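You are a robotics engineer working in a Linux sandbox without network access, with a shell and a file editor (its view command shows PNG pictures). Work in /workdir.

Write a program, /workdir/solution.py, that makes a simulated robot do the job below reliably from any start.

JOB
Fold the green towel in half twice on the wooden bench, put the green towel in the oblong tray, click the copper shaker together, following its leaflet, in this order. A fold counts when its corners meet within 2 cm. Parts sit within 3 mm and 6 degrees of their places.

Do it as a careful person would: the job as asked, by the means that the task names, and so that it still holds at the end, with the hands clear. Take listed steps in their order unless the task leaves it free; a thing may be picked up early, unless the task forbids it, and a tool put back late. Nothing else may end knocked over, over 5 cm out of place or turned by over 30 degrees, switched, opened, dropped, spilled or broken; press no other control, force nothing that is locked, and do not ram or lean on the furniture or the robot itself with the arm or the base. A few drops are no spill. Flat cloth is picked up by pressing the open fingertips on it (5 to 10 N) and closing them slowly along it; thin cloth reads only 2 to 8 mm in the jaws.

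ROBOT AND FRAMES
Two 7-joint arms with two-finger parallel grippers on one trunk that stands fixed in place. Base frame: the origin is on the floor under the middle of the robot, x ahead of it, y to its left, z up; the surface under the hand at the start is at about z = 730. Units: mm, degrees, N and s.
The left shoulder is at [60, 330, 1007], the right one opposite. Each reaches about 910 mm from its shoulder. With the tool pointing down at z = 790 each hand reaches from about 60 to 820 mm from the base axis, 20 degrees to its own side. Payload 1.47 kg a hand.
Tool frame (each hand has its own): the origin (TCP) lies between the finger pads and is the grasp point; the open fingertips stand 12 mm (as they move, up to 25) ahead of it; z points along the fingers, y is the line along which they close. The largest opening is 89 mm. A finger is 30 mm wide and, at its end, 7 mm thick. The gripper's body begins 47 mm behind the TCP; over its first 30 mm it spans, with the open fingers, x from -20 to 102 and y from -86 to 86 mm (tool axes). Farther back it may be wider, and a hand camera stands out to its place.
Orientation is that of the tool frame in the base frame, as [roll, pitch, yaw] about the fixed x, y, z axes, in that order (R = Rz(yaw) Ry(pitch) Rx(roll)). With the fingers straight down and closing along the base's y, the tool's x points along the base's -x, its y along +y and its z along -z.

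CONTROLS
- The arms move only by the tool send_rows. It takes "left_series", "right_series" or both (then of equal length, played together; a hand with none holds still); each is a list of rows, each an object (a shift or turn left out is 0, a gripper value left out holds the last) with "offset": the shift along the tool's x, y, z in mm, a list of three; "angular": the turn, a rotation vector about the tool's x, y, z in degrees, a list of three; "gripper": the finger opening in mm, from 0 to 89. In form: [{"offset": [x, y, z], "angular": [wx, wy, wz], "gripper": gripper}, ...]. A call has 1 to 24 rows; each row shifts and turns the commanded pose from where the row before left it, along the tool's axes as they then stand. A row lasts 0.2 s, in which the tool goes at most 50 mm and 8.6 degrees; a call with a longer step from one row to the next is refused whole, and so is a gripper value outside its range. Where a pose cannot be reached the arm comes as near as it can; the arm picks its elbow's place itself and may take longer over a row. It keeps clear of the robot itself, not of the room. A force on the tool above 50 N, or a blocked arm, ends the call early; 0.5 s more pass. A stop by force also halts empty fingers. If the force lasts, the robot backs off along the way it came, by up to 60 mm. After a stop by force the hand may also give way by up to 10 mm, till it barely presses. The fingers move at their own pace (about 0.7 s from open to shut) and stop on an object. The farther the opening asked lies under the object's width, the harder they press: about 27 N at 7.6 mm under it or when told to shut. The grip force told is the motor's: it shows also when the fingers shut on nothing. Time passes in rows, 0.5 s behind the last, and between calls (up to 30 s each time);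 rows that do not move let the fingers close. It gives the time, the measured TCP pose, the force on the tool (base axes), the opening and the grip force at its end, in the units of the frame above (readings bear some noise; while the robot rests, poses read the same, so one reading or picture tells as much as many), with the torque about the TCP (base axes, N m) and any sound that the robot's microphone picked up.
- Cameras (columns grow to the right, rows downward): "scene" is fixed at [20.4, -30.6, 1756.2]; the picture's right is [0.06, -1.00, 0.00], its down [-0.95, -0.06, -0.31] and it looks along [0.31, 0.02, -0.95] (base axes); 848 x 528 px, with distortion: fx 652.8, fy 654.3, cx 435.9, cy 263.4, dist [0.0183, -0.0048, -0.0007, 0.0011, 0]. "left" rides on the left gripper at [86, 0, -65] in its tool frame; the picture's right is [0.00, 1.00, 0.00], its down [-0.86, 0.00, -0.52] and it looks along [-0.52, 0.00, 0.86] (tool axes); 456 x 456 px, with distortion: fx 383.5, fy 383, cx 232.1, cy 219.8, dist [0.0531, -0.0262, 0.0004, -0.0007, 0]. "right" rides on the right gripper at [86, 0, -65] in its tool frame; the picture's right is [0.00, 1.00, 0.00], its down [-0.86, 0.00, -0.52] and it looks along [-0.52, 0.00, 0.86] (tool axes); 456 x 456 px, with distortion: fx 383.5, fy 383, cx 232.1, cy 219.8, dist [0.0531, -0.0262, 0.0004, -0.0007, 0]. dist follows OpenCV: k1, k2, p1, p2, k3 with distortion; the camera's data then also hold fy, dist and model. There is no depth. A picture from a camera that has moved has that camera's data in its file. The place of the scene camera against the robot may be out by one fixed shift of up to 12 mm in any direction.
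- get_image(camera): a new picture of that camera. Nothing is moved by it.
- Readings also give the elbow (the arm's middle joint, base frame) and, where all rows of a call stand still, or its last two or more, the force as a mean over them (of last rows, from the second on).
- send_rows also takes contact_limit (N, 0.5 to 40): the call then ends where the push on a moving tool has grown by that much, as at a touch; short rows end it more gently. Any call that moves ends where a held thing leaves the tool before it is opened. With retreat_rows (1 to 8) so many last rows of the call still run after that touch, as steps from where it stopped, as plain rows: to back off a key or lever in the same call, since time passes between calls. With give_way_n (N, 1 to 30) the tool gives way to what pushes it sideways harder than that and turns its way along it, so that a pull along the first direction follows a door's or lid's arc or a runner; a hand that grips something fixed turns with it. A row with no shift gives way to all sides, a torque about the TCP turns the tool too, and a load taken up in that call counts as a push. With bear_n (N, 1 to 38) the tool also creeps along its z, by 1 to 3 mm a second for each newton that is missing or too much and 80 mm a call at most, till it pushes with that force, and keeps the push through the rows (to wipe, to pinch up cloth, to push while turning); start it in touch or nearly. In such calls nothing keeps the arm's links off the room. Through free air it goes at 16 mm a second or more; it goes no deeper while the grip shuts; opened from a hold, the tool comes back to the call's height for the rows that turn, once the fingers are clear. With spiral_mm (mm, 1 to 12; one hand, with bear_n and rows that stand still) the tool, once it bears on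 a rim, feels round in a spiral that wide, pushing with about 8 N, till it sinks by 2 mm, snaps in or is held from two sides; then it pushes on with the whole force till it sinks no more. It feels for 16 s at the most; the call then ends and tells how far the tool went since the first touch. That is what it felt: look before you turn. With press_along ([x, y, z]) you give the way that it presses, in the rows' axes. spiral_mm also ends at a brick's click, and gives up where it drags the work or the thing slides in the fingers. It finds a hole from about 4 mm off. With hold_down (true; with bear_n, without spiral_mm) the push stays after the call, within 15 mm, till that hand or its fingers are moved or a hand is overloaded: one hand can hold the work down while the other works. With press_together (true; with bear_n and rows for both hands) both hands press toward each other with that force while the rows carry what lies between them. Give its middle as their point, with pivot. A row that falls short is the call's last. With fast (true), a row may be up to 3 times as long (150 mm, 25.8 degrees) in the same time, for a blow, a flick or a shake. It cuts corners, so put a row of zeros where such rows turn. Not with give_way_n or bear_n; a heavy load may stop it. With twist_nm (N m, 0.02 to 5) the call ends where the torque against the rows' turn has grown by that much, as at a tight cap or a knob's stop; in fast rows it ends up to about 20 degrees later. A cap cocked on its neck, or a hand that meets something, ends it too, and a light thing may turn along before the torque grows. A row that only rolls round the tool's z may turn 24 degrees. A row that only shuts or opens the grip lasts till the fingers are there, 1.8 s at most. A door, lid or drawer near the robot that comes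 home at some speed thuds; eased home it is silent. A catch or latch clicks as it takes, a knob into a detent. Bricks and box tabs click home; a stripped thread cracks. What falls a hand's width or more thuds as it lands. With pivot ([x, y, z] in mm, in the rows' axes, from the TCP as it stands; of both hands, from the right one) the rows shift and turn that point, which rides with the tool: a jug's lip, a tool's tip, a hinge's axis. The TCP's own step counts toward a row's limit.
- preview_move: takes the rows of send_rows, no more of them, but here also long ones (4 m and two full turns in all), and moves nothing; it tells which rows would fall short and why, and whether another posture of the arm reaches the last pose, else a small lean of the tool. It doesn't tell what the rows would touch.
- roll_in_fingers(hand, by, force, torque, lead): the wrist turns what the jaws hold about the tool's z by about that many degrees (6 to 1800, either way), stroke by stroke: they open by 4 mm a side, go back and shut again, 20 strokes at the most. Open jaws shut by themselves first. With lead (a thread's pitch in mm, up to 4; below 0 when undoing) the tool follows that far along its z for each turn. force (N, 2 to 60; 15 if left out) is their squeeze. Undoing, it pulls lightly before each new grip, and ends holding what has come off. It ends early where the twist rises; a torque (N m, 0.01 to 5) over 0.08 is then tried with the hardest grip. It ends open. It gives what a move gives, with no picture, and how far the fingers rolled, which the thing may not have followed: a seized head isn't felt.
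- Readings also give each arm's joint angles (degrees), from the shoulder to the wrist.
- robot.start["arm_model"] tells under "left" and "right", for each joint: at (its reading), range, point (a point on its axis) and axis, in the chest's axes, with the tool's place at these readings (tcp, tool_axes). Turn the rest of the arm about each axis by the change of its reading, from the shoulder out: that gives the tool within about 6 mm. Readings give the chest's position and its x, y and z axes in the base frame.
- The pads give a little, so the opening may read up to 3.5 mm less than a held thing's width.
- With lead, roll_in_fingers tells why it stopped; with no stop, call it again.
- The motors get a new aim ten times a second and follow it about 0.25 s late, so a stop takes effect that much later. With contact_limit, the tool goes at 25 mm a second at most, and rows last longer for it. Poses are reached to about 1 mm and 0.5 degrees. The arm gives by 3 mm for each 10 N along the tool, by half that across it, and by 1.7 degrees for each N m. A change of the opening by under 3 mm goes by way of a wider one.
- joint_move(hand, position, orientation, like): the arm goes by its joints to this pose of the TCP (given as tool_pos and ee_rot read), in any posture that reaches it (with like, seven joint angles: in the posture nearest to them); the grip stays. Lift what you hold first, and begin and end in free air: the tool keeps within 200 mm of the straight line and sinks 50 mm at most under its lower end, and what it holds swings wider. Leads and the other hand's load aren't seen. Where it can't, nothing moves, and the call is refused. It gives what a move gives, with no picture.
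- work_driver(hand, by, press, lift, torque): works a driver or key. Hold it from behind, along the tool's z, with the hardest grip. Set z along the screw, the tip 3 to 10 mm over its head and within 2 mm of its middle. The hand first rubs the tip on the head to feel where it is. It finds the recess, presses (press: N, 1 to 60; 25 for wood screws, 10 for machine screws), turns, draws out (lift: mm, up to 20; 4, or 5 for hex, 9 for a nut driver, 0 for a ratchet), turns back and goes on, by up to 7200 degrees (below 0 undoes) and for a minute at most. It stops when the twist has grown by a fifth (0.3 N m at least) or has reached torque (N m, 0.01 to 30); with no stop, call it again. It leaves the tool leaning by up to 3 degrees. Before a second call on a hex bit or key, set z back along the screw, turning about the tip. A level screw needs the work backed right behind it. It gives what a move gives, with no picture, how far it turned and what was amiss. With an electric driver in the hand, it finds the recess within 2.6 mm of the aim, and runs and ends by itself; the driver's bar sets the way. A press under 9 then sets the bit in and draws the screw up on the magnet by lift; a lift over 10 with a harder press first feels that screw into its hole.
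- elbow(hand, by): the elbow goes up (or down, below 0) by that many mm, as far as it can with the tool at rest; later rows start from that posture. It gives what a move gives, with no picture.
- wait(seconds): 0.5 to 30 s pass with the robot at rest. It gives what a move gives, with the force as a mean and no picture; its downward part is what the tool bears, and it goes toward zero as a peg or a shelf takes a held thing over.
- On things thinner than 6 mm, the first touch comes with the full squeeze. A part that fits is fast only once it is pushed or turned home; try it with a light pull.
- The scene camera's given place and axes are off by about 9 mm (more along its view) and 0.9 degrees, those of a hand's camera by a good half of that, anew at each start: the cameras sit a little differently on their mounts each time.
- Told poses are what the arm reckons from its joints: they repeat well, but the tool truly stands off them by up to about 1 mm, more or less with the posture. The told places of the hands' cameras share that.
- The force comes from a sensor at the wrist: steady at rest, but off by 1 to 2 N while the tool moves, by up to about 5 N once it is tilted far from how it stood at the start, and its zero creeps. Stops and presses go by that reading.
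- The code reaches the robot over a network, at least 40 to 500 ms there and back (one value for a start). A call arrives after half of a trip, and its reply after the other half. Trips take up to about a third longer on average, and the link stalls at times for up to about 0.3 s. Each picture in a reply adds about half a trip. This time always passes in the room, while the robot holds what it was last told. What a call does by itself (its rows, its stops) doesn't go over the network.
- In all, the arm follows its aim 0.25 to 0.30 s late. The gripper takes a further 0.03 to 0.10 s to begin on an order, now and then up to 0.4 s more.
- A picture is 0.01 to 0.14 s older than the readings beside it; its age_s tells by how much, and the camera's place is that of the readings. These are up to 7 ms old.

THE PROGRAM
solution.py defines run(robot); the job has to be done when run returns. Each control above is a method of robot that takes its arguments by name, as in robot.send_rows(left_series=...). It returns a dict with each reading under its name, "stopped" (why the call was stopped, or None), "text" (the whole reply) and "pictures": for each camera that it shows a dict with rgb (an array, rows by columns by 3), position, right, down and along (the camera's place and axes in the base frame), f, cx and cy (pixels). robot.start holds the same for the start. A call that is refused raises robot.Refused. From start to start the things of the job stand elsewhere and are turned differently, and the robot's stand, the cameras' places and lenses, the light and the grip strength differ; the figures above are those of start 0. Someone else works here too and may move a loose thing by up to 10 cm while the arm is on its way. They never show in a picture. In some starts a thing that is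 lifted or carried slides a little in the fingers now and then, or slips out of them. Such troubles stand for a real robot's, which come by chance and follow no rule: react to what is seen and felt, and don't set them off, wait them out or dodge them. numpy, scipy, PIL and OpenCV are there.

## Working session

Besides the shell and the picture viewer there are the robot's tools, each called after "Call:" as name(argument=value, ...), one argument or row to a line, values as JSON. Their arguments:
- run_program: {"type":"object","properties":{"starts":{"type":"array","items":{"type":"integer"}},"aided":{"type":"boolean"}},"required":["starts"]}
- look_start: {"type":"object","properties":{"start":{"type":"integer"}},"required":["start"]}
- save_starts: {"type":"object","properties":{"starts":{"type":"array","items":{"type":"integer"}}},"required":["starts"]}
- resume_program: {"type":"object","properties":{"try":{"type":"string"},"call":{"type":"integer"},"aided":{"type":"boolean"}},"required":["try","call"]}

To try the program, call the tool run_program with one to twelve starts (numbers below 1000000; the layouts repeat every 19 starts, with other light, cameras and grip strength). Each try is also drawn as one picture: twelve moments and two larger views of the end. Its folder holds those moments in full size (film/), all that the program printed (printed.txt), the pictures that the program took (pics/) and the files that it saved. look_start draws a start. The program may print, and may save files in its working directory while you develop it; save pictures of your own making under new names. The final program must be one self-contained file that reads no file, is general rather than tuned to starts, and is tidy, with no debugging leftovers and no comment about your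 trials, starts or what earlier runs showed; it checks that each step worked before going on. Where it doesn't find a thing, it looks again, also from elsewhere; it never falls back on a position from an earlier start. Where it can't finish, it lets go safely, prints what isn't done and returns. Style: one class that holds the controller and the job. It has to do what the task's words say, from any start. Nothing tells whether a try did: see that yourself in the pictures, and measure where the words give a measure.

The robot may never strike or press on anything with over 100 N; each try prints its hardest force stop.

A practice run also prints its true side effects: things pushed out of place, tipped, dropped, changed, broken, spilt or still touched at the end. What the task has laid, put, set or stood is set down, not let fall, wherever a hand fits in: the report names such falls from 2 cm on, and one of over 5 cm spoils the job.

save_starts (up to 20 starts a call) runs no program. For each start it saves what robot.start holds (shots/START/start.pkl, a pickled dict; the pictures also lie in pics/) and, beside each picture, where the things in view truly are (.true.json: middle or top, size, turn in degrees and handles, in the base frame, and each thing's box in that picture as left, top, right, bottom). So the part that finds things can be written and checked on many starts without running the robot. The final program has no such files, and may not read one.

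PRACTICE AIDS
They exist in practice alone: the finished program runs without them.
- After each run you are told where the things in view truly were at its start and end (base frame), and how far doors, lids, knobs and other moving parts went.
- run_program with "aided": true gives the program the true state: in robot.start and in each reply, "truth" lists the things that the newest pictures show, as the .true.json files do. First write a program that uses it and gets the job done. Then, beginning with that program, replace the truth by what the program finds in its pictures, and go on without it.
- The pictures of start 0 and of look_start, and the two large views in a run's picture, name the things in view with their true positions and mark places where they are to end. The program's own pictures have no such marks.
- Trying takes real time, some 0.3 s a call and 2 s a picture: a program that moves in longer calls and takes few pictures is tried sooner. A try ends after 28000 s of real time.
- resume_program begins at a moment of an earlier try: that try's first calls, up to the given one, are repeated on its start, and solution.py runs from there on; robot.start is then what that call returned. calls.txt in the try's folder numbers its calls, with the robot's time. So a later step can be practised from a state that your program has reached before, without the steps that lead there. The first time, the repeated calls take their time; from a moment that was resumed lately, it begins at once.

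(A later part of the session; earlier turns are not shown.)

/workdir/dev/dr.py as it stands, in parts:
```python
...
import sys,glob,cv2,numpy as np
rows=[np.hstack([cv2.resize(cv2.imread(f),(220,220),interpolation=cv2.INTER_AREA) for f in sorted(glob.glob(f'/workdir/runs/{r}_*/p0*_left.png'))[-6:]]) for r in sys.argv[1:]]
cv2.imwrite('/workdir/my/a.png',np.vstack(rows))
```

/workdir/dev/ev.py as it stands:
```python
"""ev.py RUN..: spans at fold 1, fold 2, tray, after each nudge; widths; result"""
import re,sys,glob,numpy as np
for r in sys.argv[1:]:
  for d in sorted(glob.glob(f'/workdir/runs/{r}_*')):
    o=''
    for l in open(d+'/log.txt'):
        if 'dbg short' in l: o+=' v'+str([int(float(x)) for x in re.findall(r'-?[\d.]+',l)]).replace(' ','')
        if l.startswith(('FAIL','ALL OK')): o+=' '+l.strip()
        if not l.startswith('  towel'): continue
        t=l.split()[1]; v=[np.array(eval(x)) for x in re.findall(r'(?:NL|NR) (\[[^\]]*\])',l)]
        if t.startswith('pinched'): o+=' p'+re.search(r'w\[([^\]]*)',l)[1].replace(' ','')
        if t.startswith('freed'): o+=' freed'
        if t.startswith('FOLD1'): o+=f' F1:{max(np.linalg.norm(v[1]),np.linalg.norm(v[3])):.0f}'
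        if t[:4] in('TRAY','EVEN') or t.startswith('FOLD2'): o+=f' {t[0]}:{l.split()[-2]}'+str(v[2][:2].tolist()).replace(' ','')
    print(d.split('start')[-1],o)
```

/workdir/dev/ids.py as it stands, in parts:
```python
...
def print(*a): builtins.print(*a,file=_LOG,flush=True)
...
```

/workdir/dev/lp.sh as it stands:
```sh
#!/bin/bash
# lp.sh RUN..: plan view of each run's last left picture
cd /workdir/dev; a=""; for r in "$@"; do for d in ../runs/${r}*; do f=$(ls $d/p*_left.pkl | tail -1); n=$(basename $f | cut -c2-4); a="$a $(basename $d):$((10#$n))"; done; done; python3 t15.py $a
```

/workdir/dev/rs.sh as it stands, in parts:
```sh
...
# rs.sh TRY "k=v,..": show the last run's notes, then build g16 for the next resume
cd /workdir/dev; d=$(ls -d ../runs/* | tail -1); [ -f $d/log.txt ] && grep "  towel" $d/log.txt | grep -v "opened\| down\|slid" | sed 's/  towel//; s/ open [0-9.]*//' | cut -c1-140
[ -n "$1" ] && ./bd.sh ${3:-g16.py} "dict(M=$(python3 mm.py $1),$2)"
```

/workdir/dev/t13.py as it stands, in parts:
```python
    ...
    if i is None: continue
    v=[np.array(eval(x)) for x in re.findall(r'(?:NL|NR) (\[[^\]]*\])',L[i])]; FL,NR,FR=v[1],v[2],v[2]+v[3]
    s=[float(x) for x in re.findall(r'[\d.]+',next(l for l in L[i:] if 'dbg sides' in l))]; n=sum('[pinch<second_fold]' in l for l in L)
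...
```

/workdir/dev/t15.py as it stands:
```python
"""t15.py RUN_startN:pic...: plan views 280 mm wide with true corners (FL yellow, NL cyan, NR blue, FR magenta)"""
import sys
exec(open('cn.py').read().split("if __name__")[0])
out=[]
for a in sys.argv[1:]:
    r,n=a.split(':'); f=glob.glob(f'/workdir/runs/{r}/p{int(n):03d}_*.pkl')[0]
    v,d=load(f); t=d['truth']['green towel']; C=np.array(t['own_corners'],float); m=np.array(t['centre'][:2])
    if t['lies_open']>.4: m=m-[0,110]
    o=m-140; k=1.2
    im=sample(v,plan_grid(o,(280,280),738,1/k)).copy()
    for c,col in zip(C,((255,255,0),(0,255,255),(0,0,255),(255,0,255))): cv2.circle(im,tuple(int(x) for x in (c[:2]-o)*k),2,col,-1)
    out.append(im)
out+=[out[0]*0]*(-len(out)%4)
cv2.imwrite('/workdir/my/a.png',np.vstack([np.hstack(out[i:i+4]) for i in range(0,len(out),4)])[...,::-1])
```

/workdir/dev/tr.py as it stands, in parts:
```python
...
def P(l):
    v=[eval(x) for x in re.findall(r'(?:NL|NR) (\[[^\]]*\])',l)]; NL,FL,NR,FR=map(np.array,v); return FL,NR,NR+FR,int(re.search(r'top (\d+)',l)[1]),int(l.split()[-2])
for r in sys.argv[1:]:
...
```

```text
truly, at the start (base frame, mm): green towel middle [610.0, -12.0, 731.0], its own corners [[770.0, 201.0, 731.0], [470.0, 207.0, 731.0], [457.0, -216.0, 731.0], [757.0, -221.0, 732.0]], 100% lying open; wooden bench top [699.0, -301.0, 730.0], turned 90.0 degrees; tray top [557.0, 325.0, 734.0], turned -92.0 degrees; shaker boot middle [616.0, -306.0, 739.0], turned -133.0 degrees; shaker tin middle [642.0, -427.0, 774.0], turned -114.0 degrees; strainer middle [518.0, -367.0, 737.0], turned -82.0 degrees; shaker dome middle [738.0, -315.0, 751.0], turned 172.0 degrees; shaker cap middle [448.0, -403.0, 739.0], turned 95.0 degrees; blue box right front ear middle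 [462.0, -554.0, 731.0], turned to -0.0 degrees (shut 90.0, open 0.0); blue box inner wall middle [578.0, -501.0, 731.0], turned to 0.0 degrees (shut 90.0, open 0.0); blue box wall top middle [578.0, -528.0, 731.0], turned to -0.0 degrees (shut 90.0, open 0.0); blue box front wall middle [578.0, -556.0, 731.0], turned to -0.0 degrees (shut 90.0, open 0.0); oblong tray middle [557.0, 325.0, 740.0], turned -92.0 degrees; blue box right side middle [462.0, -666.0, 731.0], turned to 0.0 degrees (shut 90.0, open 0.0)
truly, at the end (base frame, mm): green towel middle [554.0, 328.0, 747.0], its own corners [[452.0, 277.0, 737.0], [458.0, 275.0, 735.0], [456.0, 286.0, 742.0], [449.0, 276.0, 738.0]], 21% lying open; wooden bench top [699.0, -301.0, 730.0], turned 90.0 degrees; tray top [557.0, 327.0, 734.0], turned -92.0 degrees; shaker boot middle [616.0, -306.0, 739.0], turned -133.0 degrees; shaker tin middle [642.0, -427.0, 774.0], turned -114.0 degrees; strainer middle [518.0, -367.0, 737.0], turned -82.0 degrees; shaker dome middle [738.0, -315.0, 751.0], turned 172.0 degrees; shaker cap middle [448.0, -403.0, 739.0], turned 95.0 degrees; blue box right front ear middle [462.0, -554.0, 731.0], turned to -0.0 degrees (shut 90.0, open 0.0); ring handle middle [555.0, 530.0, 760.0], turned 90.0 degrees; blue box right side middle [462.0, -666.0, 731.0], turned to 0.0 degrees (shut 90.0, open 0.0); blue box inner wall middle [578.0, -501.0, 731.0], turned to 0.0 degrees (shut 90.0, open 0.0); blue box wall top middle [578.0, -528.0, 731.0], turned to -0.0 degrees (shut 90.0, open 0.0); cover ring middle [555.0, 605.0, 736.0], turned 90.0 degrees; blue box front wall middle [578.0, -556.0, 731.0], turned to -0.0 degrees (shut 90.0, open 0.0); oblong tray middle [557.0, 327.0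, 740.0], turned -92.0 degrees
truly, parts that move: blue box right front ear turns from 90 (shut) to 0 (open) degrees: -0 at the start, -0 to -0 on the way, -0 at the end; blue box inner wall turns from 90 (shut) to 0 (open) degrees: 0 at the start, 0 to 0 on the way, 0 at the end; blue box wall top turns from 90 (shut) to 0 (open) degrees: -0 at the start, -0 to -0 on the way, -0 at the end; blue box front wall turns from 90 (shut) to 0 (open) degrees: -0 at the start, -0 to -0 on the way, -0 at the end; blue box right side turns from 90 (shut) to 0 (open) degrees: 0 at the start, 0 to 0 on the way, 0 at the end; blue box left front ear turns from 90 (shut) to 0 (open) degrees: -0 at the start, -0 to -0 on the way, -0 at the end

start 33: the program ran to its end; ended at 239 s after 122 calls; force stops 0; side effects: none; picture: runs/086_start33/film.png
truly, at the start (base frame, mm): green towel middle [457.0, 92.0, 731.0], its own corners [[616.0, 305.0, 731.0], [316.0, 311.0, 731.0], [305.0, -112.0, 731.0], [604.0, -117.0, 732.0]], 100% lying open; wooden bench top [549.0, -201.0, 730.0], turned 90.0 degrees; tray top [491.0, 415.0, 734.0], turned -89.0 degrees; shaker boot middle [418.0, -222.0, 739.0], turned -20.0 degrees; shaker tin middle [519.0, -294.0, 774.0], turned 166.0 degrees; strainer middle [425.0, -321.0, 737.0], turned 69.0 degrees; shaker dome middle [523.0, -195.0, 751.0], turned -98.0 degrees; shaker cap middle [303.0, -345.0, 739.0], turned -48.0 degrees; blue box left front ear middle [544.0, -454.0, 731.0], turned to -0.0 degrees (shut 90.0, open 0.0); brandy middle [612.0, -380.0, 739.0], turned -90.0 degrees; blue box inner wall middle [428.0, -401.0, 731.0], turned to 0.0 degrees (shut 90.0, open 0.0); blue box wall top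 middle [428.0, -428.0, 731.0], turned to -0.0 degrees (shut 90.0, open 0.0); curacao middle [612.0, -485.0, 739.0], turned -90.0 degrees; blue box front wall middle [428.0, -455.0, 731.0], turned to -0.0 degrees (shut 90.0, open 0.0); blue box left side middle [544.0, -566.0, 731.0], turned to 0.0 degrees (shut 90.0, open 0.0); blue box middle [428.0, -566.0, 731.0], turned -180.0 degrees
truly, at the end (base frame, mm): green towel middle [489.0, 426.0, 743.0], its own corners [[394.0, 356.0, 737.0], [398.0, 357.0, 735.0], [412.0, 349.0, 742.0], [401.0, 348.0, 740.0]], 23% lying open; wooden bench top [549.0, -201.0, 730.0], turned 90.0 degrees; tray top [491.0, 415.0, 734.0], turned -89.0 degrees; shaker boot middle [418.0, -222.0, 739.0], turned -20.0 degrees; shaker tin middle [519.0, -294.0, 774.0], turned 166.0 degrees; strainer middle [425.0, -321.0, 737.0], turned 69.0 degrees; shaker dome middle [523.0, -195.0, 751.0], turned -98.0 degrees; shaker cap middle [303.0, -345.0, 739.0], turned -48.0 degrees; blue box right front ear middle [313.0, -454.0, 731.0], turned to -0.0 degrees (shut 90.0, open 0.0); blue box right side middle [313.0, -566.0, 731.0], turned to 0.0 degrees (shut 90.0, open 0.0); blue box front wall middle [428.0, -455.0, 731.0], turned to -0.0 degrees (shut 90.0, open 0.0); blue box wall top middle [428.0, -428.0, 731.0], turned to -0.0 degrees (shut 90.0, open 0.0); blue box inner wall middle [428.0, -401.0, 731.0], turned to 0.0 degrees (shut 90.0, open 0.0); ring handle middle [405.0, 630.0, 760.0], turned 90.0 degrees; blue box middle [428.0, -566.0, 731.0], turned -180.0 degrees; oblong tray middle [491.0, 415.0, 740.0], turned -89.0 degrees
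truly, parts that move: blue box left front ear turns from 90 (shut) to 0 (open) degrees: -0 at the start, -0 to -0 on the way, -0 at the end; blue box inner wall turns from 90 (shut) to 0 (open) degrees: 0 at the start, 0 to 0 on the way, 0 at the end; blue box wall top turns from 90 (shut) to 0 (open) degrees: -0 at the start, -0 to -0 on the way, -0 at the end; blue box front wall turns from 90 (shut) to 0 (open) degrees: -0 at the start, -0 to -0 on the way, -0 at the end; blue box left side turns from 90 (shut) to 0 (open) degrees: 0 at the start, 0 to 0 on the way, 0 at the end; blue box right front ear turns from 90 (shut) to 0 (open) degrees: -0 at the start, -0 to -0 on the way, -0 at the end; blue box right side turns from 90 (shut) to 0 (open) degrees: 0 at the start, 0 to 0 on the way, 0 at the end; blue box right back ear turns from 90 (shut) to 0 (open) degrees: 0 at the start, 0 to 0 on the way, 0 at the end

start 34: the program ran to its end; ended at 235 s after 119 calls; force stops 0; side effects: none; picture: runs/086_start34/film.png
truly, at the start (base frame, mm): green towel middle [585.0, 38.0, 731.0], its own corners [[743.0, 253.0, 731.0], [443.0, 256.0, 731.0], [434.0, -167.0, 731.0], [734.0, -170.0, 732.0]], 100% lying open; wooden bench top [649.0, -251.0, 730.0], turned 90.0 degrees; shaker boot middle [668.0, -314.0, 739.0], turned 39.0 degrees; shaker tin middle [548.0, -342.0, 774.0], turned -168.0 degrees; strainer middle [408.0, -224.0, 737.0], turned 83.0 degrees; shaker dome middle [670.0, -219.0, 751.0], turned 97.0 degrees; shaker cap middle [475.0, -356.0, 739.0], turned -156.0 degrees; blue box inner wall middle [528.0, -451.0, 731.0], turned to 0.0 degrees (shut 90.0, open 0.0); blue box right front ear middle [413.0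, -504.0, 731.0], turned to -0.0 degrees (shut 90.0, open 0.0); blue box wall top middle [528.0, -478.0, 731.0], turned to -0.0 degrees (shut 90.0, open 0.0); oblong tray middle [575.0, 367.0, 740.0], turned -90.0 degrees; blue box front wall middle [528.0, -505.0, 731.0], turned to -0.0 degrees (shut 90.0, open 0.0)
truly, at the end (base frame, mm): green towel middle [576.0, 371.0, 744.0], its own corners [[486.0, 300.0, 736.0], [494.0, 311.0, 735.0], [497.0, 283.0, 737.0], [486.0, 286.0, 736.0]], 24% lying open; wooden bench top [649.0, -251.0, 730.0], turned 90.0 degrees; tray top [576.0, 372.0, 734.0], turned -91.0 degrees; shaker boot middle [668.0, -314.0, 739.0], turned 39.0 degrees; shaker tin middle [548.0, -342.0, 774.0], turned -168.0 degrees; strainer middle [408.0, -224.0, 737.0], turned 83.0 degrees; shaker dome middle [670.0, -219.0, 751.0], turned 97.0 degrees; shaker cap middle [475.0, -356.0, 739.0], turned -156.0 degrees; blue box right front ear middle [413.0, -504.0, 731.0], turned to -0.0 degrees (shut 90.0, open 0.0); blue box right side middle [413.0, -616.0, 731.0], turned to 0.0 degrees (shut 90.0, open 0.0); ring handle middle [505.0, 580.0, 760.0], turned 90.0 degrees; blue box wall top middle [528.0, -478.0, 731.0], turned to -0.0 degrees (shut 90.0, open 0.0); blue box inner wall middle [528.0, -451.0, 731.0], turned to 0.0 degrees (shut 90.0, open 0.0); blue box front wall middle [528.0, -505.0, 731.0], turned to -0.0 degrees (shut 90.0, open 0.0); blue box middle [528.0, -616.0, 731.0], turned -180.0 degrees; cover ring middle [505.0, 655.0, 736.0], turned 90.0 degrees
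truly, parts that move: blue box inner wall turns from 90 (shut) to 0 (open) degrees: 0 at the start, 0 to 0 on the way, 0 at the end; blue box right front ear turns from 90 (shut) to 0 (open) degrees: -0 at the start, -0 to -0 on the way, -0 at the end; blue box wall top turns from 90 (shut) to 0 (open) degrees: -0 at the start, -0 to -0 on the way, -0 at the end; blue box front wall turns from 90 (shut) to 0 (open) degrees: -0 at the start, -0 to -0 on the way, -0 at the end; blue box right side turns from 90 (shut) to 0 (open) degrees: 0 at the start, 0 to 0 on the way, 0 at the end; blue box right back ear turns from 90 (shut) to 0 (open) degrees: 0 at the start, 0 to 0 on the way, 0 at the end; blue box left front ear turns from 90 (shut) to 0 (open) degrees: -0 at the start, -0 to -0 on the way, -0 at the end

start 35: the program ran to its end; ended at 228 s after 99 calls; force stops 0; side effects: none; picture: runs/086_start35/film.png
truly, at the start (base frame, mm): green towel middle [505.0, 129.0, 731.0], its own corners [[663.0, 344.0, 731.0], [362.0, 347.0, 731.0], [354.0, -76.0, 731.0], [654.0, -79.0, 732.0]], 100% lying open; wooden bench top [599.0, -151.0, 730.0], turned 90.0 degrees; tray top [550.0, 450.0, 734.0], turned -90.0 degrees; shaker boot middle [472.0, -175.0, 739.0], turned 39.0 degrees; shaker tin middle [456.0, -278.0, 774.0], turned 164.0 degrees; strainer middle [360.0, -131.0, 737.0], turned -27.0 degrees; shaker dome middle [626.0, -163.0, 751.0], turned 150.0 degrees; shaker cap middle [634.0, -247.0, 739.0], turned -128.0 degrees; brandy middle [662.0, -330.0, 739.0], turned -90.0 degrees; blue box left front ear middle [594.0, -404.0, 731.0], turned to -0.0 degrees (shut 90.0, open 0.0); blue box inner wall middle [478.0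, -351.0, 731.0], turned to 0.0 degrees (shut 90.0, open 0.0); blue box wall top middle [478.0, -378.0, 731.0], turned to -0.0 degrees (shut 90.0, open 0.0); curacao middle [662.0, -435.0, 739.0], turned -90.0 degrees; blue box front wall middle [478.0, -406.0, 731.0], turned to -0.0 degrees (shut 90.0, open 0.0); blue box left side middle [594.0, -516.0, 731.0], turned to 0.0 degrees (shut 90.0, open 0.0); blue box middle [478.0, -516.0, 731.0], turned 180.0 degrees
truly, at the end (base frame, mm): green towel middle [435.0, 239.0, 734.0], its own corners [[367.0, 339.0, 733.0], [369.0, 333.0, 731.0], [375.0, 343.0, 742.0], [366.0, 353.0, 739.0]], 28% lying open; wooden bench top [599.0, -151.0, 730.0], turned 90.0 degrees; tray top [551.0, 456.0, 734.0], turned -92.0 degrees; shaker boot middle [472.0, -175.0, 739.0], turned 39.0 degrees; shaker tin middle [456.0, -278.0, 774.0], turned 164.0 degrees; strainer middle [360.0, -131.0, 737.0], turned -27.0 degrees; shaker dome middle [626.0, -163.0, 751.0], turned 150.0 degrees; shaker cap middle [634.0, -247.0, 739.0], turned -128.0 degrees; blue box right side middle [362.0, -516.0, 731.0], turned to 0.0 degrees (shut 90.0, open 0.0); blue box right front ear middle [362.0, -404.0, 731.0], turned to -0.0 degrees (shut 90.0, open 0.0); blue box right back ear middle [363.0, -627.0, 731.0], turned to 0.0 degrees (shut 90.0, open 0.0); blue box middle [478.0, -516.0, 731.0], turned 180.0 degrees; blue box front wall middle [478.0, -406.0, 731.0], turned to -0.0 degrees (shut 90.0, open 0.0); blue box wall top middle [478.0, -378.0, 731.0], turned to -0.0 degrees (shut 90.0, open 0.0); blue box inner wall middle [478.0, -351.0, 731.0], turned to 0.0 degrees (shut 90.0, open 0.0); blue box back wall middle [478.0, -627.0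, 731.0], turned to -0.0 degrees (shut 90.0, open 0.0)
truly, parts that move: blue box left front ear turns from 90 (shut) to 0 (open) degrees: -0 at the start, -0 to -0 on the way, -0 at the end; blue box inner wall turns from 90 (shut) to 0 (open) degrees: 0 at the start, 0 to 0 on the way, 0 at the end; blue box wall top turns from 90 (shut) to 0 (open) degrees: -0 at the start, -0 to -0 on the way, -0 at the end; blue box front wall turns from 90 (shut) to 0 (open) degrees: -0 at the start, -0 to -0 on the way, -0 at the end; blue box left side turns from 90 (shut) to 0 (open) degrees: 0 at the start, 0 to 0 on the way, 0 at the end; blue box right side turns from 90 (shut) to 0 (open) degrees: 0 at the start, 0 to 0 on the way, 0 at the end; blue box right front ear turns from 90 (shut) to 0 (open) degrees: -0 at the start, -0 to -0 on the way, -0 at the end; blue box right back ear turns from 90 (shut) to 0 (open) degrees: 0 at the start, 0 to 0 on the way, 0 at the end

start 36: the program ran to its end; ended at 234 s after 116 calls; force stops 0; side effects: none; picture: runs/086_start36/film.png
truly, at the start (base frame, mm): green towel middle [568.0, -44.0, 731.0], its own corners [[721.0, 174.0, 731.0], [421.0, 170.0, 731.0], [422.0, -253.0, 731.0], [722.0, -248.0, 732.0]], 100% lying open; wooden bench top [699.0, -301.0, 730.0], turned 90.0 degrees; tray top [625.0, 328.0, 734.0], turned -89.0 degrees; shaker boot middle [447.0, -424.0, 739.0], turned -21.0 degrees; shaker tin middle [736.0, -310.0, 774.0], turned 73.0 degrees; strainer middle [454.0, -289.0, 737.0], turned -71.0 degrees; shaker dome middle [568.0, -296.0, 751.0], turned -158.0 degrees; shaker cap middle [533.0, -380.0, 739.0], turned 162.0 degrees; blue box right front ear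 middle [462.0, -554.0, 731.0], turned to -0.0 degrees (shut 90.0, open 0.0); blue box inner wall middle [578.0, -501.0, 731.0], turned to 0.0 degrees (shut 90.0, open 0.0); blue box wall top middle [578.0, -528.0, 731.0], turned to -0.0 degrees (shut 90.0, open 0.0); blue box front wall middle [578.0, -556.0, 731.0], turned to -0.0 degrees (shut 90.0, open 0.0); blue box right side middle [462.0, -666.0, 731.0], turned to 0.0 degrees (shut 90.0, open 0.0); oblong tray middle [625.0, 328.0, 740.0], turned -89.0 degrees; blue box middle [578.0, -666.0, 731.0], turned 180.0 degrees
truly, at the end (base frame, mm): green towel middle [624.0, 334.0, 744.0], its own corners [[533.0, 263.0, 737.0], [537.0, 264.0, 735.0], [535.0, 264.0, 741.0], [530.0, 261.0, 738.0]], 22% lying open; wooden bench top [699.0, -301.0, 730.0], turned 90.0 degrees; tray top [625.0, 328.0, 734.0], turned -89.0 degrees; shaker boot middle [447.0, -424.0, 739.0], turned -21.0 degrees; shaker tin middle [736.0, -310.0, 774.0], turned 73.0 degrees; strainer middle [454.0, -289.0, 737.0], turned -71.0 degrees; shaker dome middle [568.0, -296.0, 751.0], turned -158.0 degrees; shaker cap middle [533.0, -380.0, 739.0], turned 162.0 degrees; blue box right front ear middle [462.0, -554.0, 731.0], turned to -0.0 degrees (shut 90.0, open 0.0); ring handle middle [555.0, 530.0, 760.0], turned 90.0 degrees; blue box right side middle [462.0, -666.0, 731.0], turned to 0.0 degrees (shut 90.0, open 0.0); blue box inner wall middle [578.0, -501.0, 731.0], turned to 0.0 degrees (shut 90.0, open 0.0); cover ring middle [555.0, 605.0, 736.0], turned 90.0 degrees; blue box wall top middle [578.0, -528.0, 731.0], turned to -0.0 degrees (shut 90.0, open 0.0); blue box front wall middle [578.0, -556.0, 731.0], turned to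 -0.0 degrees (shut 90.0, open 0.0)
truly, parts that move: blue box right front ear turns from 90 (shut) to 0 (open) degrees: -0 at the start, -0 to -0 on the way, -0 at the end; blue box inner wall turns from 90 (shut) to 0 (open) degrees: 0 at the start, 0 to 0 on the way, 0 at the end; blue box wall top turns from 90 (shut) to 0 (open) degrees: -0 at the start, -0 to -0 on the way, -0 at the end; blue box front wall turns from 90 (shut) to 0 (open) degrees: -0 at the start, -0 to -0 on the way, -0 at the end; blue box right side turns from 90 (shut) to 0 (open) degrees: 0 at the start, 0 to 0 on the way, 0 at the end; blue box left front ear turns from 90 (shut) to 0 (open) degrees: -0 at the start, -0 to -0 on the way, -0 at the end

start 37: the program ran to its end; ended at 262 s after 117 calls; force stops 0; side effects: none; picture: runs/086_start37/film.png
truly, at the start (base frame, mm): green towel middle [543.0, 72.0, 731.0], its own corners [[708.0, 281.0, 731.0], [409.0, 295.0, 731.0], [385.0, -127.0, 731.0], [684.0, -141.0, 732.0]], 100% lying open; wooden bench top [649.0, -201.0, 730.0], turned 90.0 degrees; shaker boot middle [648.0, -273.0, 739.0], turned 91.0 degrees; shaker tin middle [570.0, -189.0, 774.0], turned 19.0 degrees; strainer middle [557.0, -331.0, 737.0], turned 17.0 degrees; shaker dome middle [436.0, -205.0, 751.0], turned 147.0 degrees; shaker cap middle [453.0, -335.0, 739.0], turned -124.0 degrees; blue box inner wall middle [528.0, -401.0, 731.0], turned to 0.0 degrees (shut 90.0, open 0.0); blue box right front ear middle [413.0, -454.0, 731.0], turned to -0.0 degrees (shut 90.0, open 0.0); blue box wall top middle [528.0, -428.0, 731.0], turned to -0.0 degrees (shut 90.0, open 0.0); blue box front wall middle [528.0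, -455.0, 731.0], turned to -0.0 degrees (shut 90.0, open 0.0); blue box right side middle [413.0, -566.0, 731.0], turned to 0.0 degrees (shut 90.0, open 0.0); blue box left front ear middle [644.0, -454.0, 731.0], turned to -0.0 degrees (shut 90.0, open 0.0); oblong tray middle [513.0, 420.0, 740.0], turned -86.0 degrees; blue box middle [528.0, -566.0, 731.0], turned -180.0 degrees; brandy middle [712.0, -379.0, 739.0], turned -90.0 degrees
truly, at the end (base frame, mm): green towel middle [512.0, 422.0, 748.0], its own corners [[439.0, 355.0, 736.0], [436.0, 356.0, 735.0], [429.0, 371.0, 741.0], [437.0, 353.0, 737.0]], 20% lying open; wooden bench top [649.0, -201.0, 730.0], turned 90.0 degrees; tray top [513.0, 420.0, 734.0], turned -86.0 degrees; shaker boot middle [648.0, -273.0, 739.0], turned 91.0 degrees; shaker tin middle [570.0, -189.0, 774.0], turned 19.0 degrees; strainer middle [557.0, -331.0, 737.0], turned 17.0 degrees; shaker dome middle [436.0, -205.0, 751.0], turned 147.0 degrees; shaker cap middle [453.0, -335.0, 739.0], turned -124.0 degrees; blue box right front ear middle [413.0, -454.0, 731.0], turned to -0.0 degrees (shut 90.0, open 0.0); blue box right side middle [413.0, -566.0, 731.0], turned to 0.0 degrees (shut 90.0, open 0.0); oblong tray middle [513.0, 420.0, 740.0], turned -86.0 degrees; blue box front wall middle [528.0, -455.0, 731.0], turned to -0.0 degrees (shut 90.0, open 0.0); blue box wall top middle [528.0, -428.0, 731.0], turned to -0.0 degrees (shut 90.0, open 0.0); ring handle middle [505.0, 630.0, 760.0], turned 90.0 degrees; blue box right back ear middle [413.0, -676.0, 731.0], turned to 0.0 degrees (shut 90.0, open 0.0); blue box inner wall middle [528.0, -401.0, 731.0], turned to 0.0 degrees (shut 90.0, open 0.0)
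truly, parts that move: blue box inner wall turns from 90 (shut) to 0 (open) degrees: 0 at the start, 0 to 0 on the way, 0 at the end; blue box right front ear turns from 90 (shut) to 0 (open) degrees: -0 at the start, -0 to -0 on the way, -0 at the end; blue box wall top turns from 90 (shut) to 0 (open) degrees: -0 at the start, -0 to -0 on the way, -0 at the end; blue box front wall turns from 90 (shut) to 0 (open) degrees: -0 at the start, -0 to -0 on the way, -0 at the end; blue box right side turns from 90 (shut) to 0 (open) degrees: 0 at the start, 0 to 0 on the way, 0 at the end; blue box left front ear turns from 90 (shut) to 0 (open) degrees: -0 at the start, -0 to -0 on the way, -0 at the end; blue box back wall turns from 90 (shut) to 0 (open) degrees: -0 at the start, -0 to -0 on the way, -0 at the end; blue box right back ear turns from 90 (shut) to 0 (open) degrees: 0 at the start, 0 to 0 on the way, 0 at the end
```

```bash
cd /workdir/dev; python3 ev.py 086; for k in 26 29 34 35; do echo == $k; grep "  towel\|dbg sides\|dbg match" ../runs/086_start$k/log.txt | sed -n '/FOLD1/,$p' | grep -v "opened\| down" | sed 's/  towel//; s/ open [0-9.]*//' | cut -c1-140; done; ./lp.sh 086
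```

```text
26  p2.7,2.7 F1:10 p4.8 F:18[-12,-8] p6.5 T:22[19,1] v[-14,-39] E:33[20,-25] v[-15,-8] ALL OK
27  p2.8,2.8 F1:14 p6.5 F:12[-2,1] p11.5 T:19[10,12] v[-14,-15] E:18[9,5] v[-13,-15] E:16[10,-3] v[-14,-11] ALL OK
28  p4.5,2.9 F1:9 p6.7 F:10[-2,3] p12.5 T:7[0,-1] v[-1,-7] ALL OK
29  freed p2.9,4.3 F1:31 p11.2 p4.0 F:38[-34,-12] p6.8 T:45[14,-42] v[-15,0] ALL OK
30  p3.0,3.0 F1:19 p8.5 F:14[6,2] p11.8 T:12[0,4] v[-4,-10] ALL OK
31  p4.0,4.8 F1:6 p6.7 F:20[-14,-11] p8.3 T:16[10,-10] v[-8,-4] ALL OK
32  p2.4,2.8 F1:13 p6.8 F:10[2,2] p10.4 T:13[-2,11] v[-9,-13] ALL OK
33  p3.5,3.2 F1:9 p7.2 F:15[-11,-3] p7.5 T:20[14,-8] v[-16,-2] ALL OK
34  p2.8,2.8 F1:13 p6.4 F:12[-7,-2] p6.4 T:19[11,-1] v[-13,-38] E:28[3,-28] v[-12,-1] ALL OK
35  p3.9,3.5 F1:19 p10.1 p3.9 F:22[6,10] FAIL the corners of the second fold do not meet
36  p4.1,3.6 F1:12 p8.8 F:11[4,4] p8.3 T:8[-2,0] v[-7,-6] ALL OK
37  p2.8,2.8 F1:8 p5.3 F:12[-1,5] p12.3 T:17[-10,12] p8.4 T:20[-7,15] v[-7,-16] ALL OK
== 26
 FOLD1 NL [378, 344, 731] FL-NL [-7, -5, 6] NR-NL [-38, -419, 0] FR-NR [1, 2, 4] top 746 span 421 421
   dbg sides [298.74 299.6  419.38] [143.5  145.67 414.16]
 pinched w[4.8] NL [376, 339, 731] FL-NL [-7, -6, 6] NR-NL [-13, -397, 17] FR-NR [0, -7, 11] top 766 span 405 404
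 lifted NL [376, 339, 731] FL-NL [-7, -6, 6] NR-NL [-6, -335, 80] FR-NR [-2, -4, 6] top 825 span 350 339
 FOLD2 NL [385, 345, 731] FL-NL [-9, -5, 2] NR-NL [-12, -8, 10] FR-NR [-1, 11, -4] top 750 span 18 14
   dbg sides [143.5  145.67 207.08] [144.78 152.74 210.6 ]
 slid ((36.0, -64.0)) NL [362, 111, 731] FL-NL [6, -8, 2] NR-NL [10, -12, 11] FR-NR [-11, -2, -6] top 750 span 19 16
 pinched w[6.5] NL [366, 108, 731] FL-NL [6, -8, 2] NR-NL [10, -14, 9] FR-NR [-11, -1, -5] top 781 span 19 17
 lifted w5.3 NL [367, 117, 731] FL-NL [6, -7, 2] NR-NL [11, -8, 5] FR-NR [-10, -3, -1] top 822 span 14 14
 TRAY NL [388, 391, 735] FL-NL [2, 1, 2] NR-NL [19, 1, 11] FR-NR [-21, -3, -6] top 779 span 22 21
   dbg match 0.69
 slid ((4.0, -29.0)) NL [389, 390, 735] FL-NL [4, -15, 0] NR-NL [20, -25, 8] FR-NR [-20, 0, -7] top 770 span 33 32
 EVEN NL [389, 390, 735] FL-NL [4, -15, 0] NR-NL [20, -25, 8] FR-NR [-20, 0, -7] top 770 span 33 32
   dbg match 0.79
== 29
 FOLD1 NL [329, 306, 731] FL-NL [-30, -6, 5] NR-NL [-25, -419, 0] FR-NR [1, 7, 15] top 747 span 420 420
   dbg sides [293.17 296.24 418.03] [156.05 142.41 410.  ]
 pinched w[11.2] NL [329, 304, 731] FL-NL [-30, -6, 5] NR-NL [-12, -410, 2] FR-NR [9, 7, 31] top 764 span 410 410
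 pinched w[4.0] NL [329, 304, 731] FL-NL [-30, -6, 5] NR-NL [-2, -411, 2] FR-NR [-11, 10, 21] top 760 span 411 411
 lifted NL [329, 304, 731] FL-NL [-30, -6, 5] NR-NL [0, -347, 65] FR-NR [-20, 23, 22] top 822 span 353 347
 FOLD2 NL [332, 302, 731] FL-NL [-29, -4, 0] NR-NL [-34, -12, 12] FR-NR [-2, 9, -4] top 749 span 38 36
   dbg sides [156.05 142.41 205.  ] [147.49 150.21 208.35]
 slid ((43.0, -61.0)) NL [322, 99, 731] FL-NL [0, -29, 0] NR-NL [8, -35, 12] FR-NR [-10, -1, -4] top 749 span 38 36
 pinched w[6.8] NL [323, 97, 731] FL-NL [0, -30, 0] NR-NL [7, -38, 11] FR-NR [-10, 1, -3] top 775 span 40 39
 lifted w4.3 NL [325, 119, 731] FL-NL [3, -32, 0] NR-NL [11, -41, 11] FR-NR [-10, 1, -3] top 814 span 44 42
 TRAY NL [332, 404, 735] FL-NL [2, -33, 0] NR-NL [14, -42, 8] FR-NR [-13, 3, -4] top 781 span 45 44
   dbg match 0.94
== 34
 FOLD1 NL [397, 257, 731] FL-NL [0, 4, 4] NR-NL [-5, -422, 0] FR-NR [-4, 11, 6] top 747 span 426 426
   dbg sides [299.08 300.11 419.27] [147.41 144.5  424.02]
 pinched w[6.4] NL [396, 253, 731] FL-NL [1, 3, 4] NR-NL [17, -414, 5] FR-NR [1, 9, 28] top 764 span 417 417
 lifted NL [396, 254, 731] FL-NL [1, 3, 4] NR-NL [23, -353, 60] FR-NR [-11, 50, 34] top 825 span 361 357
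 FOLD2 NL [399, 253, 731] FL-NL [1, 4, 3] NR-NL [-7, -2, 5] FR-NR [-3, 2, -3] top 755 span 12 12
   dbg sides [147.41 144.5  212.01] [146.34 155.12 208.12]
 slid ((104.0, -70.0)) NL [467, 22, 731] FL-NL [-4, 1, 3] NR-NL [2, -7, 5] FR-NR [-3, -3, -3] top 755 span 11 11
 pinched w[6.4] NL [473, 17, 731] FL-NL [-4, 1, 2] NR-NL [3, -8, 5] FR-NR [-3, -3, -3] top 771 span 13 13
 lifted w4.8 NL [475, 34, 731] FL-NL [-4, 0, 3] NR-NL [4, -8, 7] FR-NR [-3, -2, -5] top 813 span 12 11
 TRAY NL [491, 312, 735] FL-NL [-7, 1, 2] NR-NL [11, -1, 9] FR-NR [-11, -5, -6] top 783 span 19 18
   dbg match 0.64
 slid ((2.0, -30.0)) NL [494, 311, 735] FL-NL [-8, -11, 1] NR-NL [3, -28, 2] FR-NR [-11, 3, -1] top 778 span 28 28
 EVEN NL [494, 311, 735] FL-NL [-8, -11, 1] NR-NL [3, -28, 2] FR-NR [-11, 3, -1] top 778 span 28 28
   dbg match 0.8
== 35
 FOLD1 NL [355, 344, 731] FL-NL [-1, 7, 6] NR-NL [-13, -418, 0] FR-NR [-11, 12, 9] top 747 span 425 425
   dbg sides [298.06 299.06 420.23] [147.49 150.81 417.81]
 slid ((10.0, -10.0), (10.0, -10.0)) NL [365, 335, 731] FL-NL [-1, 6, 6] NR-NL [-13, -419, 0] FR-NR [-11, 12, 10] top 747 span 425 425
 pinched w[10.1] NL [366, 334, 731] FL-NL [-2, 6, 6] NR-NL [10, -411, 7] FR-NR [-16, 5, 19] top 761 span 417 417
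 pinched w[3.9] NL [365, 333, 731] FL-NL [-1, 6, 6] NR-NL [17, -400, 3] FR-NR [-15, -2, 18] top 756 span 408 408
 lifted NL [365, 333, 731] FL-NL [-1, 6, 6] NR-NL [5, -324, 59] FR-NR [-12, -5, 11] top 816 span 341 335
 FOLD2 NL [369, 333, 731] FL-NL [-2, 6, 2] NR-NL [6, 10, 11] FR-NR [-9, 10, -3] top 750 span 22 20
   dbg sides [148.57 151.61 209.4 ] [150.16 153.01 222.27]
```

View /workdir/my/a.png

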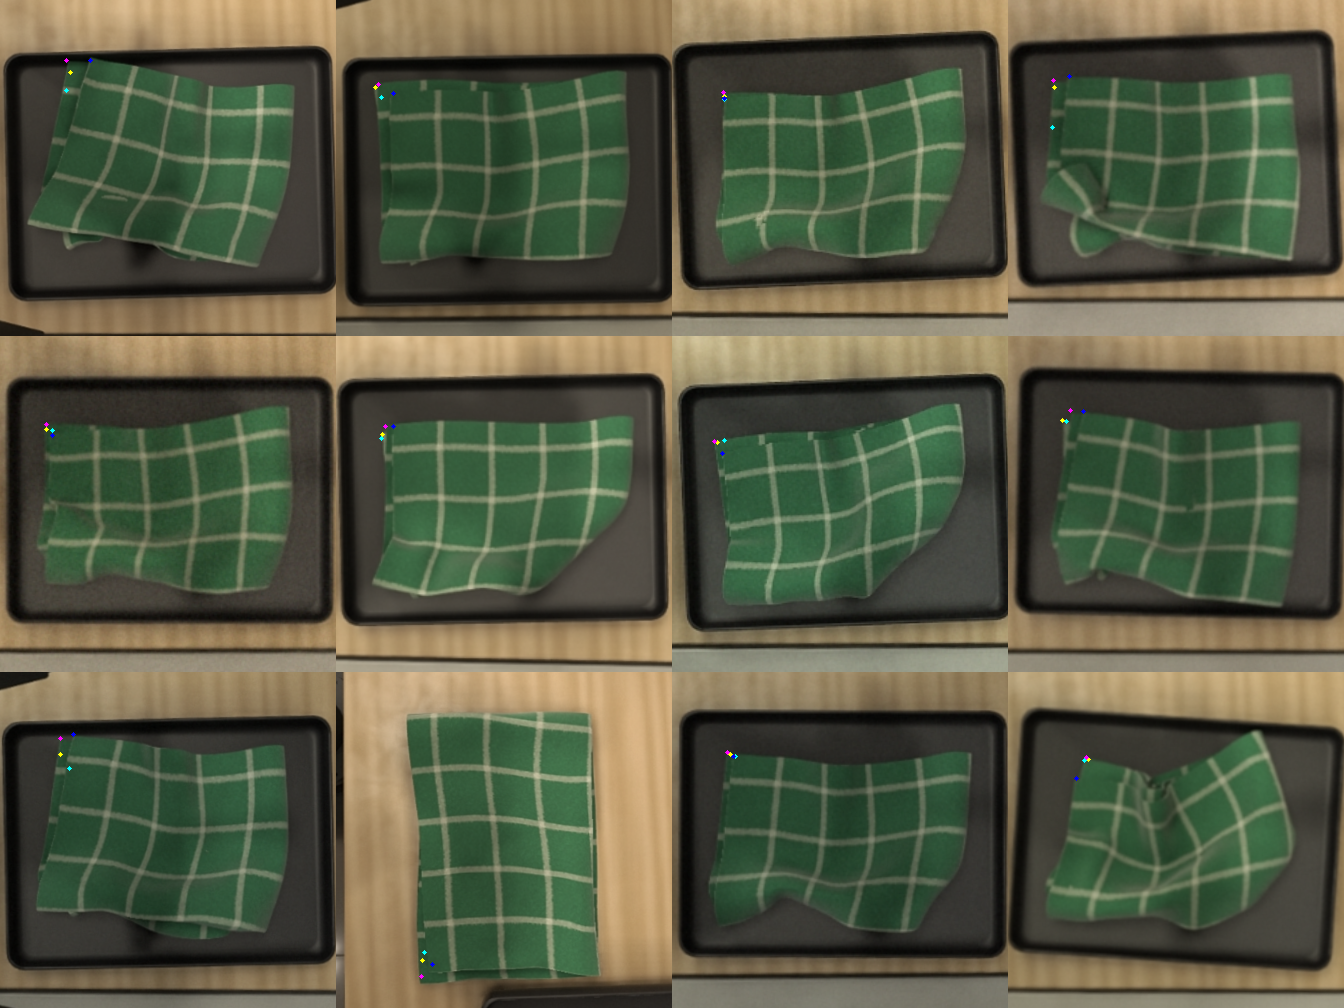

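```bash
cd /workdir/dev; cat > s2.py <<'E'
"""s2.py RUN..: per start F1 (FL-NL, FR-NR), widths, pre-transfer FL,FR,NR against NL, change by transfer"""
import re,sys,glob,numpy as np
def P(l):
    v=[eval(x) for x in re.findall(r'(?:NL|NR) (\[[^\]]*\])',l)]; NL,FL,NR,FR=map(np.array,v); return np.array([FL,NR+FR,NR])
F=lambda a:' '.join(f'{x[0]:3d},{x[1]:3d}' for x in a)
for r in sys.argv[1:]:
  A=[];B=[]
  for d in sorted(glob.glob(f'/workdir/runs/{r}_*')):
    g={}; w=[]
    for l in open(d+'/log.txt'):
        if not l.startswith('  towel') or 'TRAY' in g: continue
        t=l.split()[1].replace('(stale)','')
        if t in('FOLD1','FOLD2','TRAY'): g[t]=P(l); top=re.search(r'top (\d+)',l)[1]
        if t=='slid' and 'FOLD2' in g: g['pre']=P(l)
        if t=='pinched': w.append(re.search(r'w\[([^\]]*)',l)[1].replace(' ',''))
        if t=='lifted' and 'pre' in g: w.append(l.split()[2])
    if 'TRAY' in g and abs(g['pre']).max()<30:
        o=g['FOLD1']; A.append(g['pre']); B.append(g['TRAY']-g['pre'])
        print(d[-2:],'F1',F([o[0],o[1]-o[2]]),'|pre',F(g['pre']),'|d',F(B[-1]),'|',top,*w)
  for n,X in(('pre',A),('d',B)): print(r,n,'mean',np.mean(X,0)[:,:2].round(1).ravel(),'sd',np.std(X,0)[:,:2].round(1).ravel())
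E
python3 s2.py 057 069 084 086
```

```text
22 F1  -4,  1  -2,  7 |pre  -1, -4   0,-12   5,-11 |d  -2,  2  -1,  1   0,  0 | 785 4.5,4.0 6.7 6.4 w4.0
25 F1  -3,  3  -7,  9 |pre  -4, -3 -10, -9  -4, -2 |d  -2,  4  -3,  8  -3,  6 | 772 2.9,2.9 6.5 7.9 w5.8
28 F1   1,  4  -2, 10 |pre  -3,  0  -3, -8   3, -6 |d  -1, 17  -1, 19  -2, 19 | 784 4.5,2.9 7.7 8.8 w4.5
30 F1   1,  3  -3, 10 |pre  -3,  1 -10,  0  -1,  0 |d  -4, 18  -4, 17  -6, 19 | 790 3.0,3.0 10.0 4.8 7.0 w4.4
31 F1  -7, -1  -2,  5 |pre   0, -7  -5,-16   3,-17 |d  -3,  7  -1, 14   0, 12 | 775 4.5,4.5 7.2 7.7 w4.0
32 F1  -4, -1   1,  4 |pre   1, -4  -3,-11   2, -8 |d  -4,  3  -2,  3  -2,  2 | 790 2.8,2.8 4.8 6.0 w4.0
33 F1  -5,  1  -4,  8 |pre  -1, -5  -4, -7   2, -3 |d  -3,  5  -3,  6  -1,  4 | 774 4.1,3.5 6.4 11.3 w10.7
34 F1  -5, -4   6,  3 |pre   3, -6   3, -4  10, -9 |d  -2,  4  -2,  3  -5,  5 | 776 2.8,2.8 5.9 8.4 w5.9
35 F1  -6,  3  -9, 10 |pre  -4, -5 -10, -5  -1,  1 |d  -2,  5  -1,  4   0, -1 | 775 4.3,3.5 10.9 10.9 10.9 12.1 w12.1
36 F1   0,  1   1,  8 |pre   0,  0  -1, -1   3, -3 |d  -3, 14  -4, 16  -4, 18 | 778 3.2,4.1 6.0 7.1 w4.8
37 F1  -3,  3  -6,  9 |pre  -3, -4  -4,-14   2, -8 |d  -3,  5  -5,  8  -5,  6 | 773 2.8,2.8 6.7 8.4 w6.7
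057 pre mean [-1.4 -3.4 -4.3 -7.9  2.2 -6. ] sd [2.1 2.5 4.1 4.9 3.4 5.1]
057 d mean [-2.6  7.6 -2.5  9.  -2.5  8.2] sd [0.9 5.5 1.4 6.1 2.1 7.2]
38 F1  -7,  0  -5,  8 |pre   0, -7  -2, -7   3, -1 |d  -5, 11  -1,  9   8, 10 | 769 5.3,4.0 6.5 8.7 w4.7
39 F1  -2,  2  -3,  7 |pre  -2, -3   2,-12   7,-11 |d  -1,  2   1,  4   0,  8 | 778 2.8,2.8 6.4 9.7 w3.9
41 F1  -2, -4   3,  4 |pre   4, -3   1, -6   5, -5 |d  -2,  1   3,  2   6,  3 | 775 3.1,3.1 6.8 13.2 w12.4
43 F1  -6,  0  -2,  5 |pre  -1, -7  -5,-10   0, -9 |d  -4,  7  -1,  5   4,  7 | 768 2.7,4.1 7.3 8.9 w7.3
44 F1  -1,  2  -4,  9 |pre  -3, -1   1,-13   4, -9 |d  -2,  0   0,  5  -3, 10 | 783 2.8,2.3 6.9 11.3 w6.0
45 F1  -8,  2  -5,  4 |pre  -1, -9  -5,-10   2, -7 |d  -2, 11  -1, 13  -3, 12 | 769 2.7,2.7 5.1 8.5 w7.1
46 F1  -1, -1   3,  4 |pre   1, -1  -4, -3   2, -5 |d  -3,  0   0, -3  -2,  3 | 784 2.7,2.7 6.1 4.8 w4.8
47 F1   3,  9  -9, 15 |pre  -8,  3  -5, -7  -3, -4 |d   0, 13   4, 15   9, 21 | 778 2.6,2.6 8.2 7.3 w5.0
48 F1   0,  1  11,  4 |pre  -1, -5  -2,  2   1, -1 |d  -4,  3   3,  0   8, -1 | 778 2.9,2.9 6.4 6.1 w4.5
49 F1  -9,  0  -2,  4 |pre   0, -9  -7,-11   1,-10 |d  -2,  9   2,  7   4, 10 | 773 3.6,2.8 6.4 7.2 w6.8
069 pre mean [-1.1 -4.2 -2.6 -7.7  2.2 -6.2] sd [2.9 3.7 2.9 4.3 2.6 3.4]
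069 d mean [-2.5  5.7  1.   5.7  3.1  8.3] sd [1.4 4.8 1.8 5.3 4.5 5.7]
42 F1  -1,  0  -3,  8 |pre  -1, -2  -1, -3   4,  0 |d  -2,  2  -1,  2   0,  0 | 777 3.5,3.2 9.1 7.7 w7.2
50 F1  -3,  0  -7,  9 |pre  -1, -5 -13,  0  -7,  7 |d  -5,  6  -2,  2  -2,  7 | 773 3.6,3.6 8.1 9.6 w6.8
51 F1  -6, -1   1,  3 |pre   1, -7  -7,-11   0,-12 |d  -3,  2  -1,  2   1,  1 | 794 3.0,3.0 6.7 7.8 w6.3
52 F1  -5, -1  -5,  8 |pre   0, -6  -3, -5   2, -1 |d  -3,  3   0,  1  10, -3 | 779 4.1,2.9 7.9 7.9 w7.7
53 F1  -4,  2  -5,  6 |pre  -3, -4  -8, -7  -3, -4 |d   0, -1   2, -1   5, -3 | 776 3.6,2.8 7.1 5.6 w5.6
54 F1   0,  2  -2,  9 |pre  -2, -1  -4, -3   1, -1 |d   6,  1   7,  2   9,  1 | 779 2.9,2.9 7.9 8.8 w5.5
55 F1  -5,  0  -2,  5 |pre   0, -5  -5,-11  -3, -4 |d  -4,  4  -1,  2   1, -3 | 777 2.8,2.8 6.4 7.6 w7.2
56 F1  -2, -1   4,  6 |pre   1, -2  -2,  2   3, -1 |d  -2,  0  -1,  0   6,  2 | 784 4.8,2.7 6.9 7.2 w6.3
57 F1  -9,  3 -11, 10 |pre  -3, -9  -1,-12   7, -1 |d  -4, 12  -2, 14   4, 19 | 779 2.9,2.3 9.3 7.2 7.5 w6.7
58 F1  -2,  3  -7,  8 |pre  -3, -3  -9, -4  -4,  2 |d   3, -5   7, -8  23, -5 | 771 2.7,2.7 6.8 8.2 w7.5
66 F1  -2,  3  -6,  9 |pre  -3, -2 -11, -5  -5,  2 |d  -3,  5   3,  2   5, -5 | 776 3.2,3.6 7.6 7.6 w7.2
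084 pre mean [-1.3 -4.2 -5.8 -5.4 -0.5 -1.2] sd [1.5 2.4 3.9 4.3 4.1 4.5]
084 d mean [-1.5  2.6  1.   1.6  5.6  1. ] sd [3.2 4.1 3.2 4.8 6.5 6.6]
26 F1  -7, -5   1,  2 |pre   6, -8  -1,-14  10,-12 |d  -4,  9  -1, 12   9, 13 | 779 2.7,2.7 4.8 6.5 w5.3
27 F1  -6,  3  -8,  8 |pre  -3, -6  -5, -9   0, -2 |d  -3,  8   2,  8  10, 14 | 768 2.8,2.8 6.5 11.5 w10.5
28 F1  -5, -1   0,  7 |pre   0, -4  -2, -9  -3, -2 |d   0,  1   1,  3   3,  1 | 781 4.5,2.9 6.7 12.5 w9.9
30 F1  -2,  3 -10, 12 |pre  -4, -1  -7, -5  -1,  6 |d  -1,  0   2,  0   1, -2 | 768 3.0,3.0 8.5 11.8 w11.1
31 F1  -4, -3   2,  2 |pre   2, -5   2,-13   9,-16 |d  -1,  2   1,  3   1,  6 | 779 4.0,4.8 6.7 8.3 w4.0
32 F1  -1,  2  -5, 10 |pre  -3, -1  -6, -3  -2,  2 |d  -3,  3  -3,  4   0,  9 | 777 2.4,2.8 6.8 10.4 w10.4
33 F1  -8,  0  -2,  5 |pre  -1, -8  -2,-14   3,-12 |d  -3,  7   5,  5  11,  4 | 772 3.5,3.2 7.2 7.5 w7.2
34 F1   0,  4  -4, 11 |pre  -4,  1  -1,-10   2, -7 |d  -3,  0   1,  4   9,  6 | 783 2.8,2.8 6.4 6.4 w4.8
36 F1  -2,  2  -6,  7 |pre  -2, -3  -7, -3  -3,  3 |d  -2,  2   0,  0   1, -3 | 769 4.1,3.6 8.8 8.3 w7.7
37 F1  -3,  0  -1,  6 |pre   0, -3  -4,-10  -4, -2 |d  -4,  3  -4,  7  -6, 14 | 781 2.8,2.8 5.3 12.3 w9.5
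086 pre mean [-0.9 -3.8 -3.3 -9.   1.1 -4.2] sd [2.9 2.9 2.8 3.9 4.7 6.9]
086 d mean [-2.4  3.5  0.4  4.6  3.9  6.2] sd [1.3 3.1 2.5 3.5 5.3 6. ]
```

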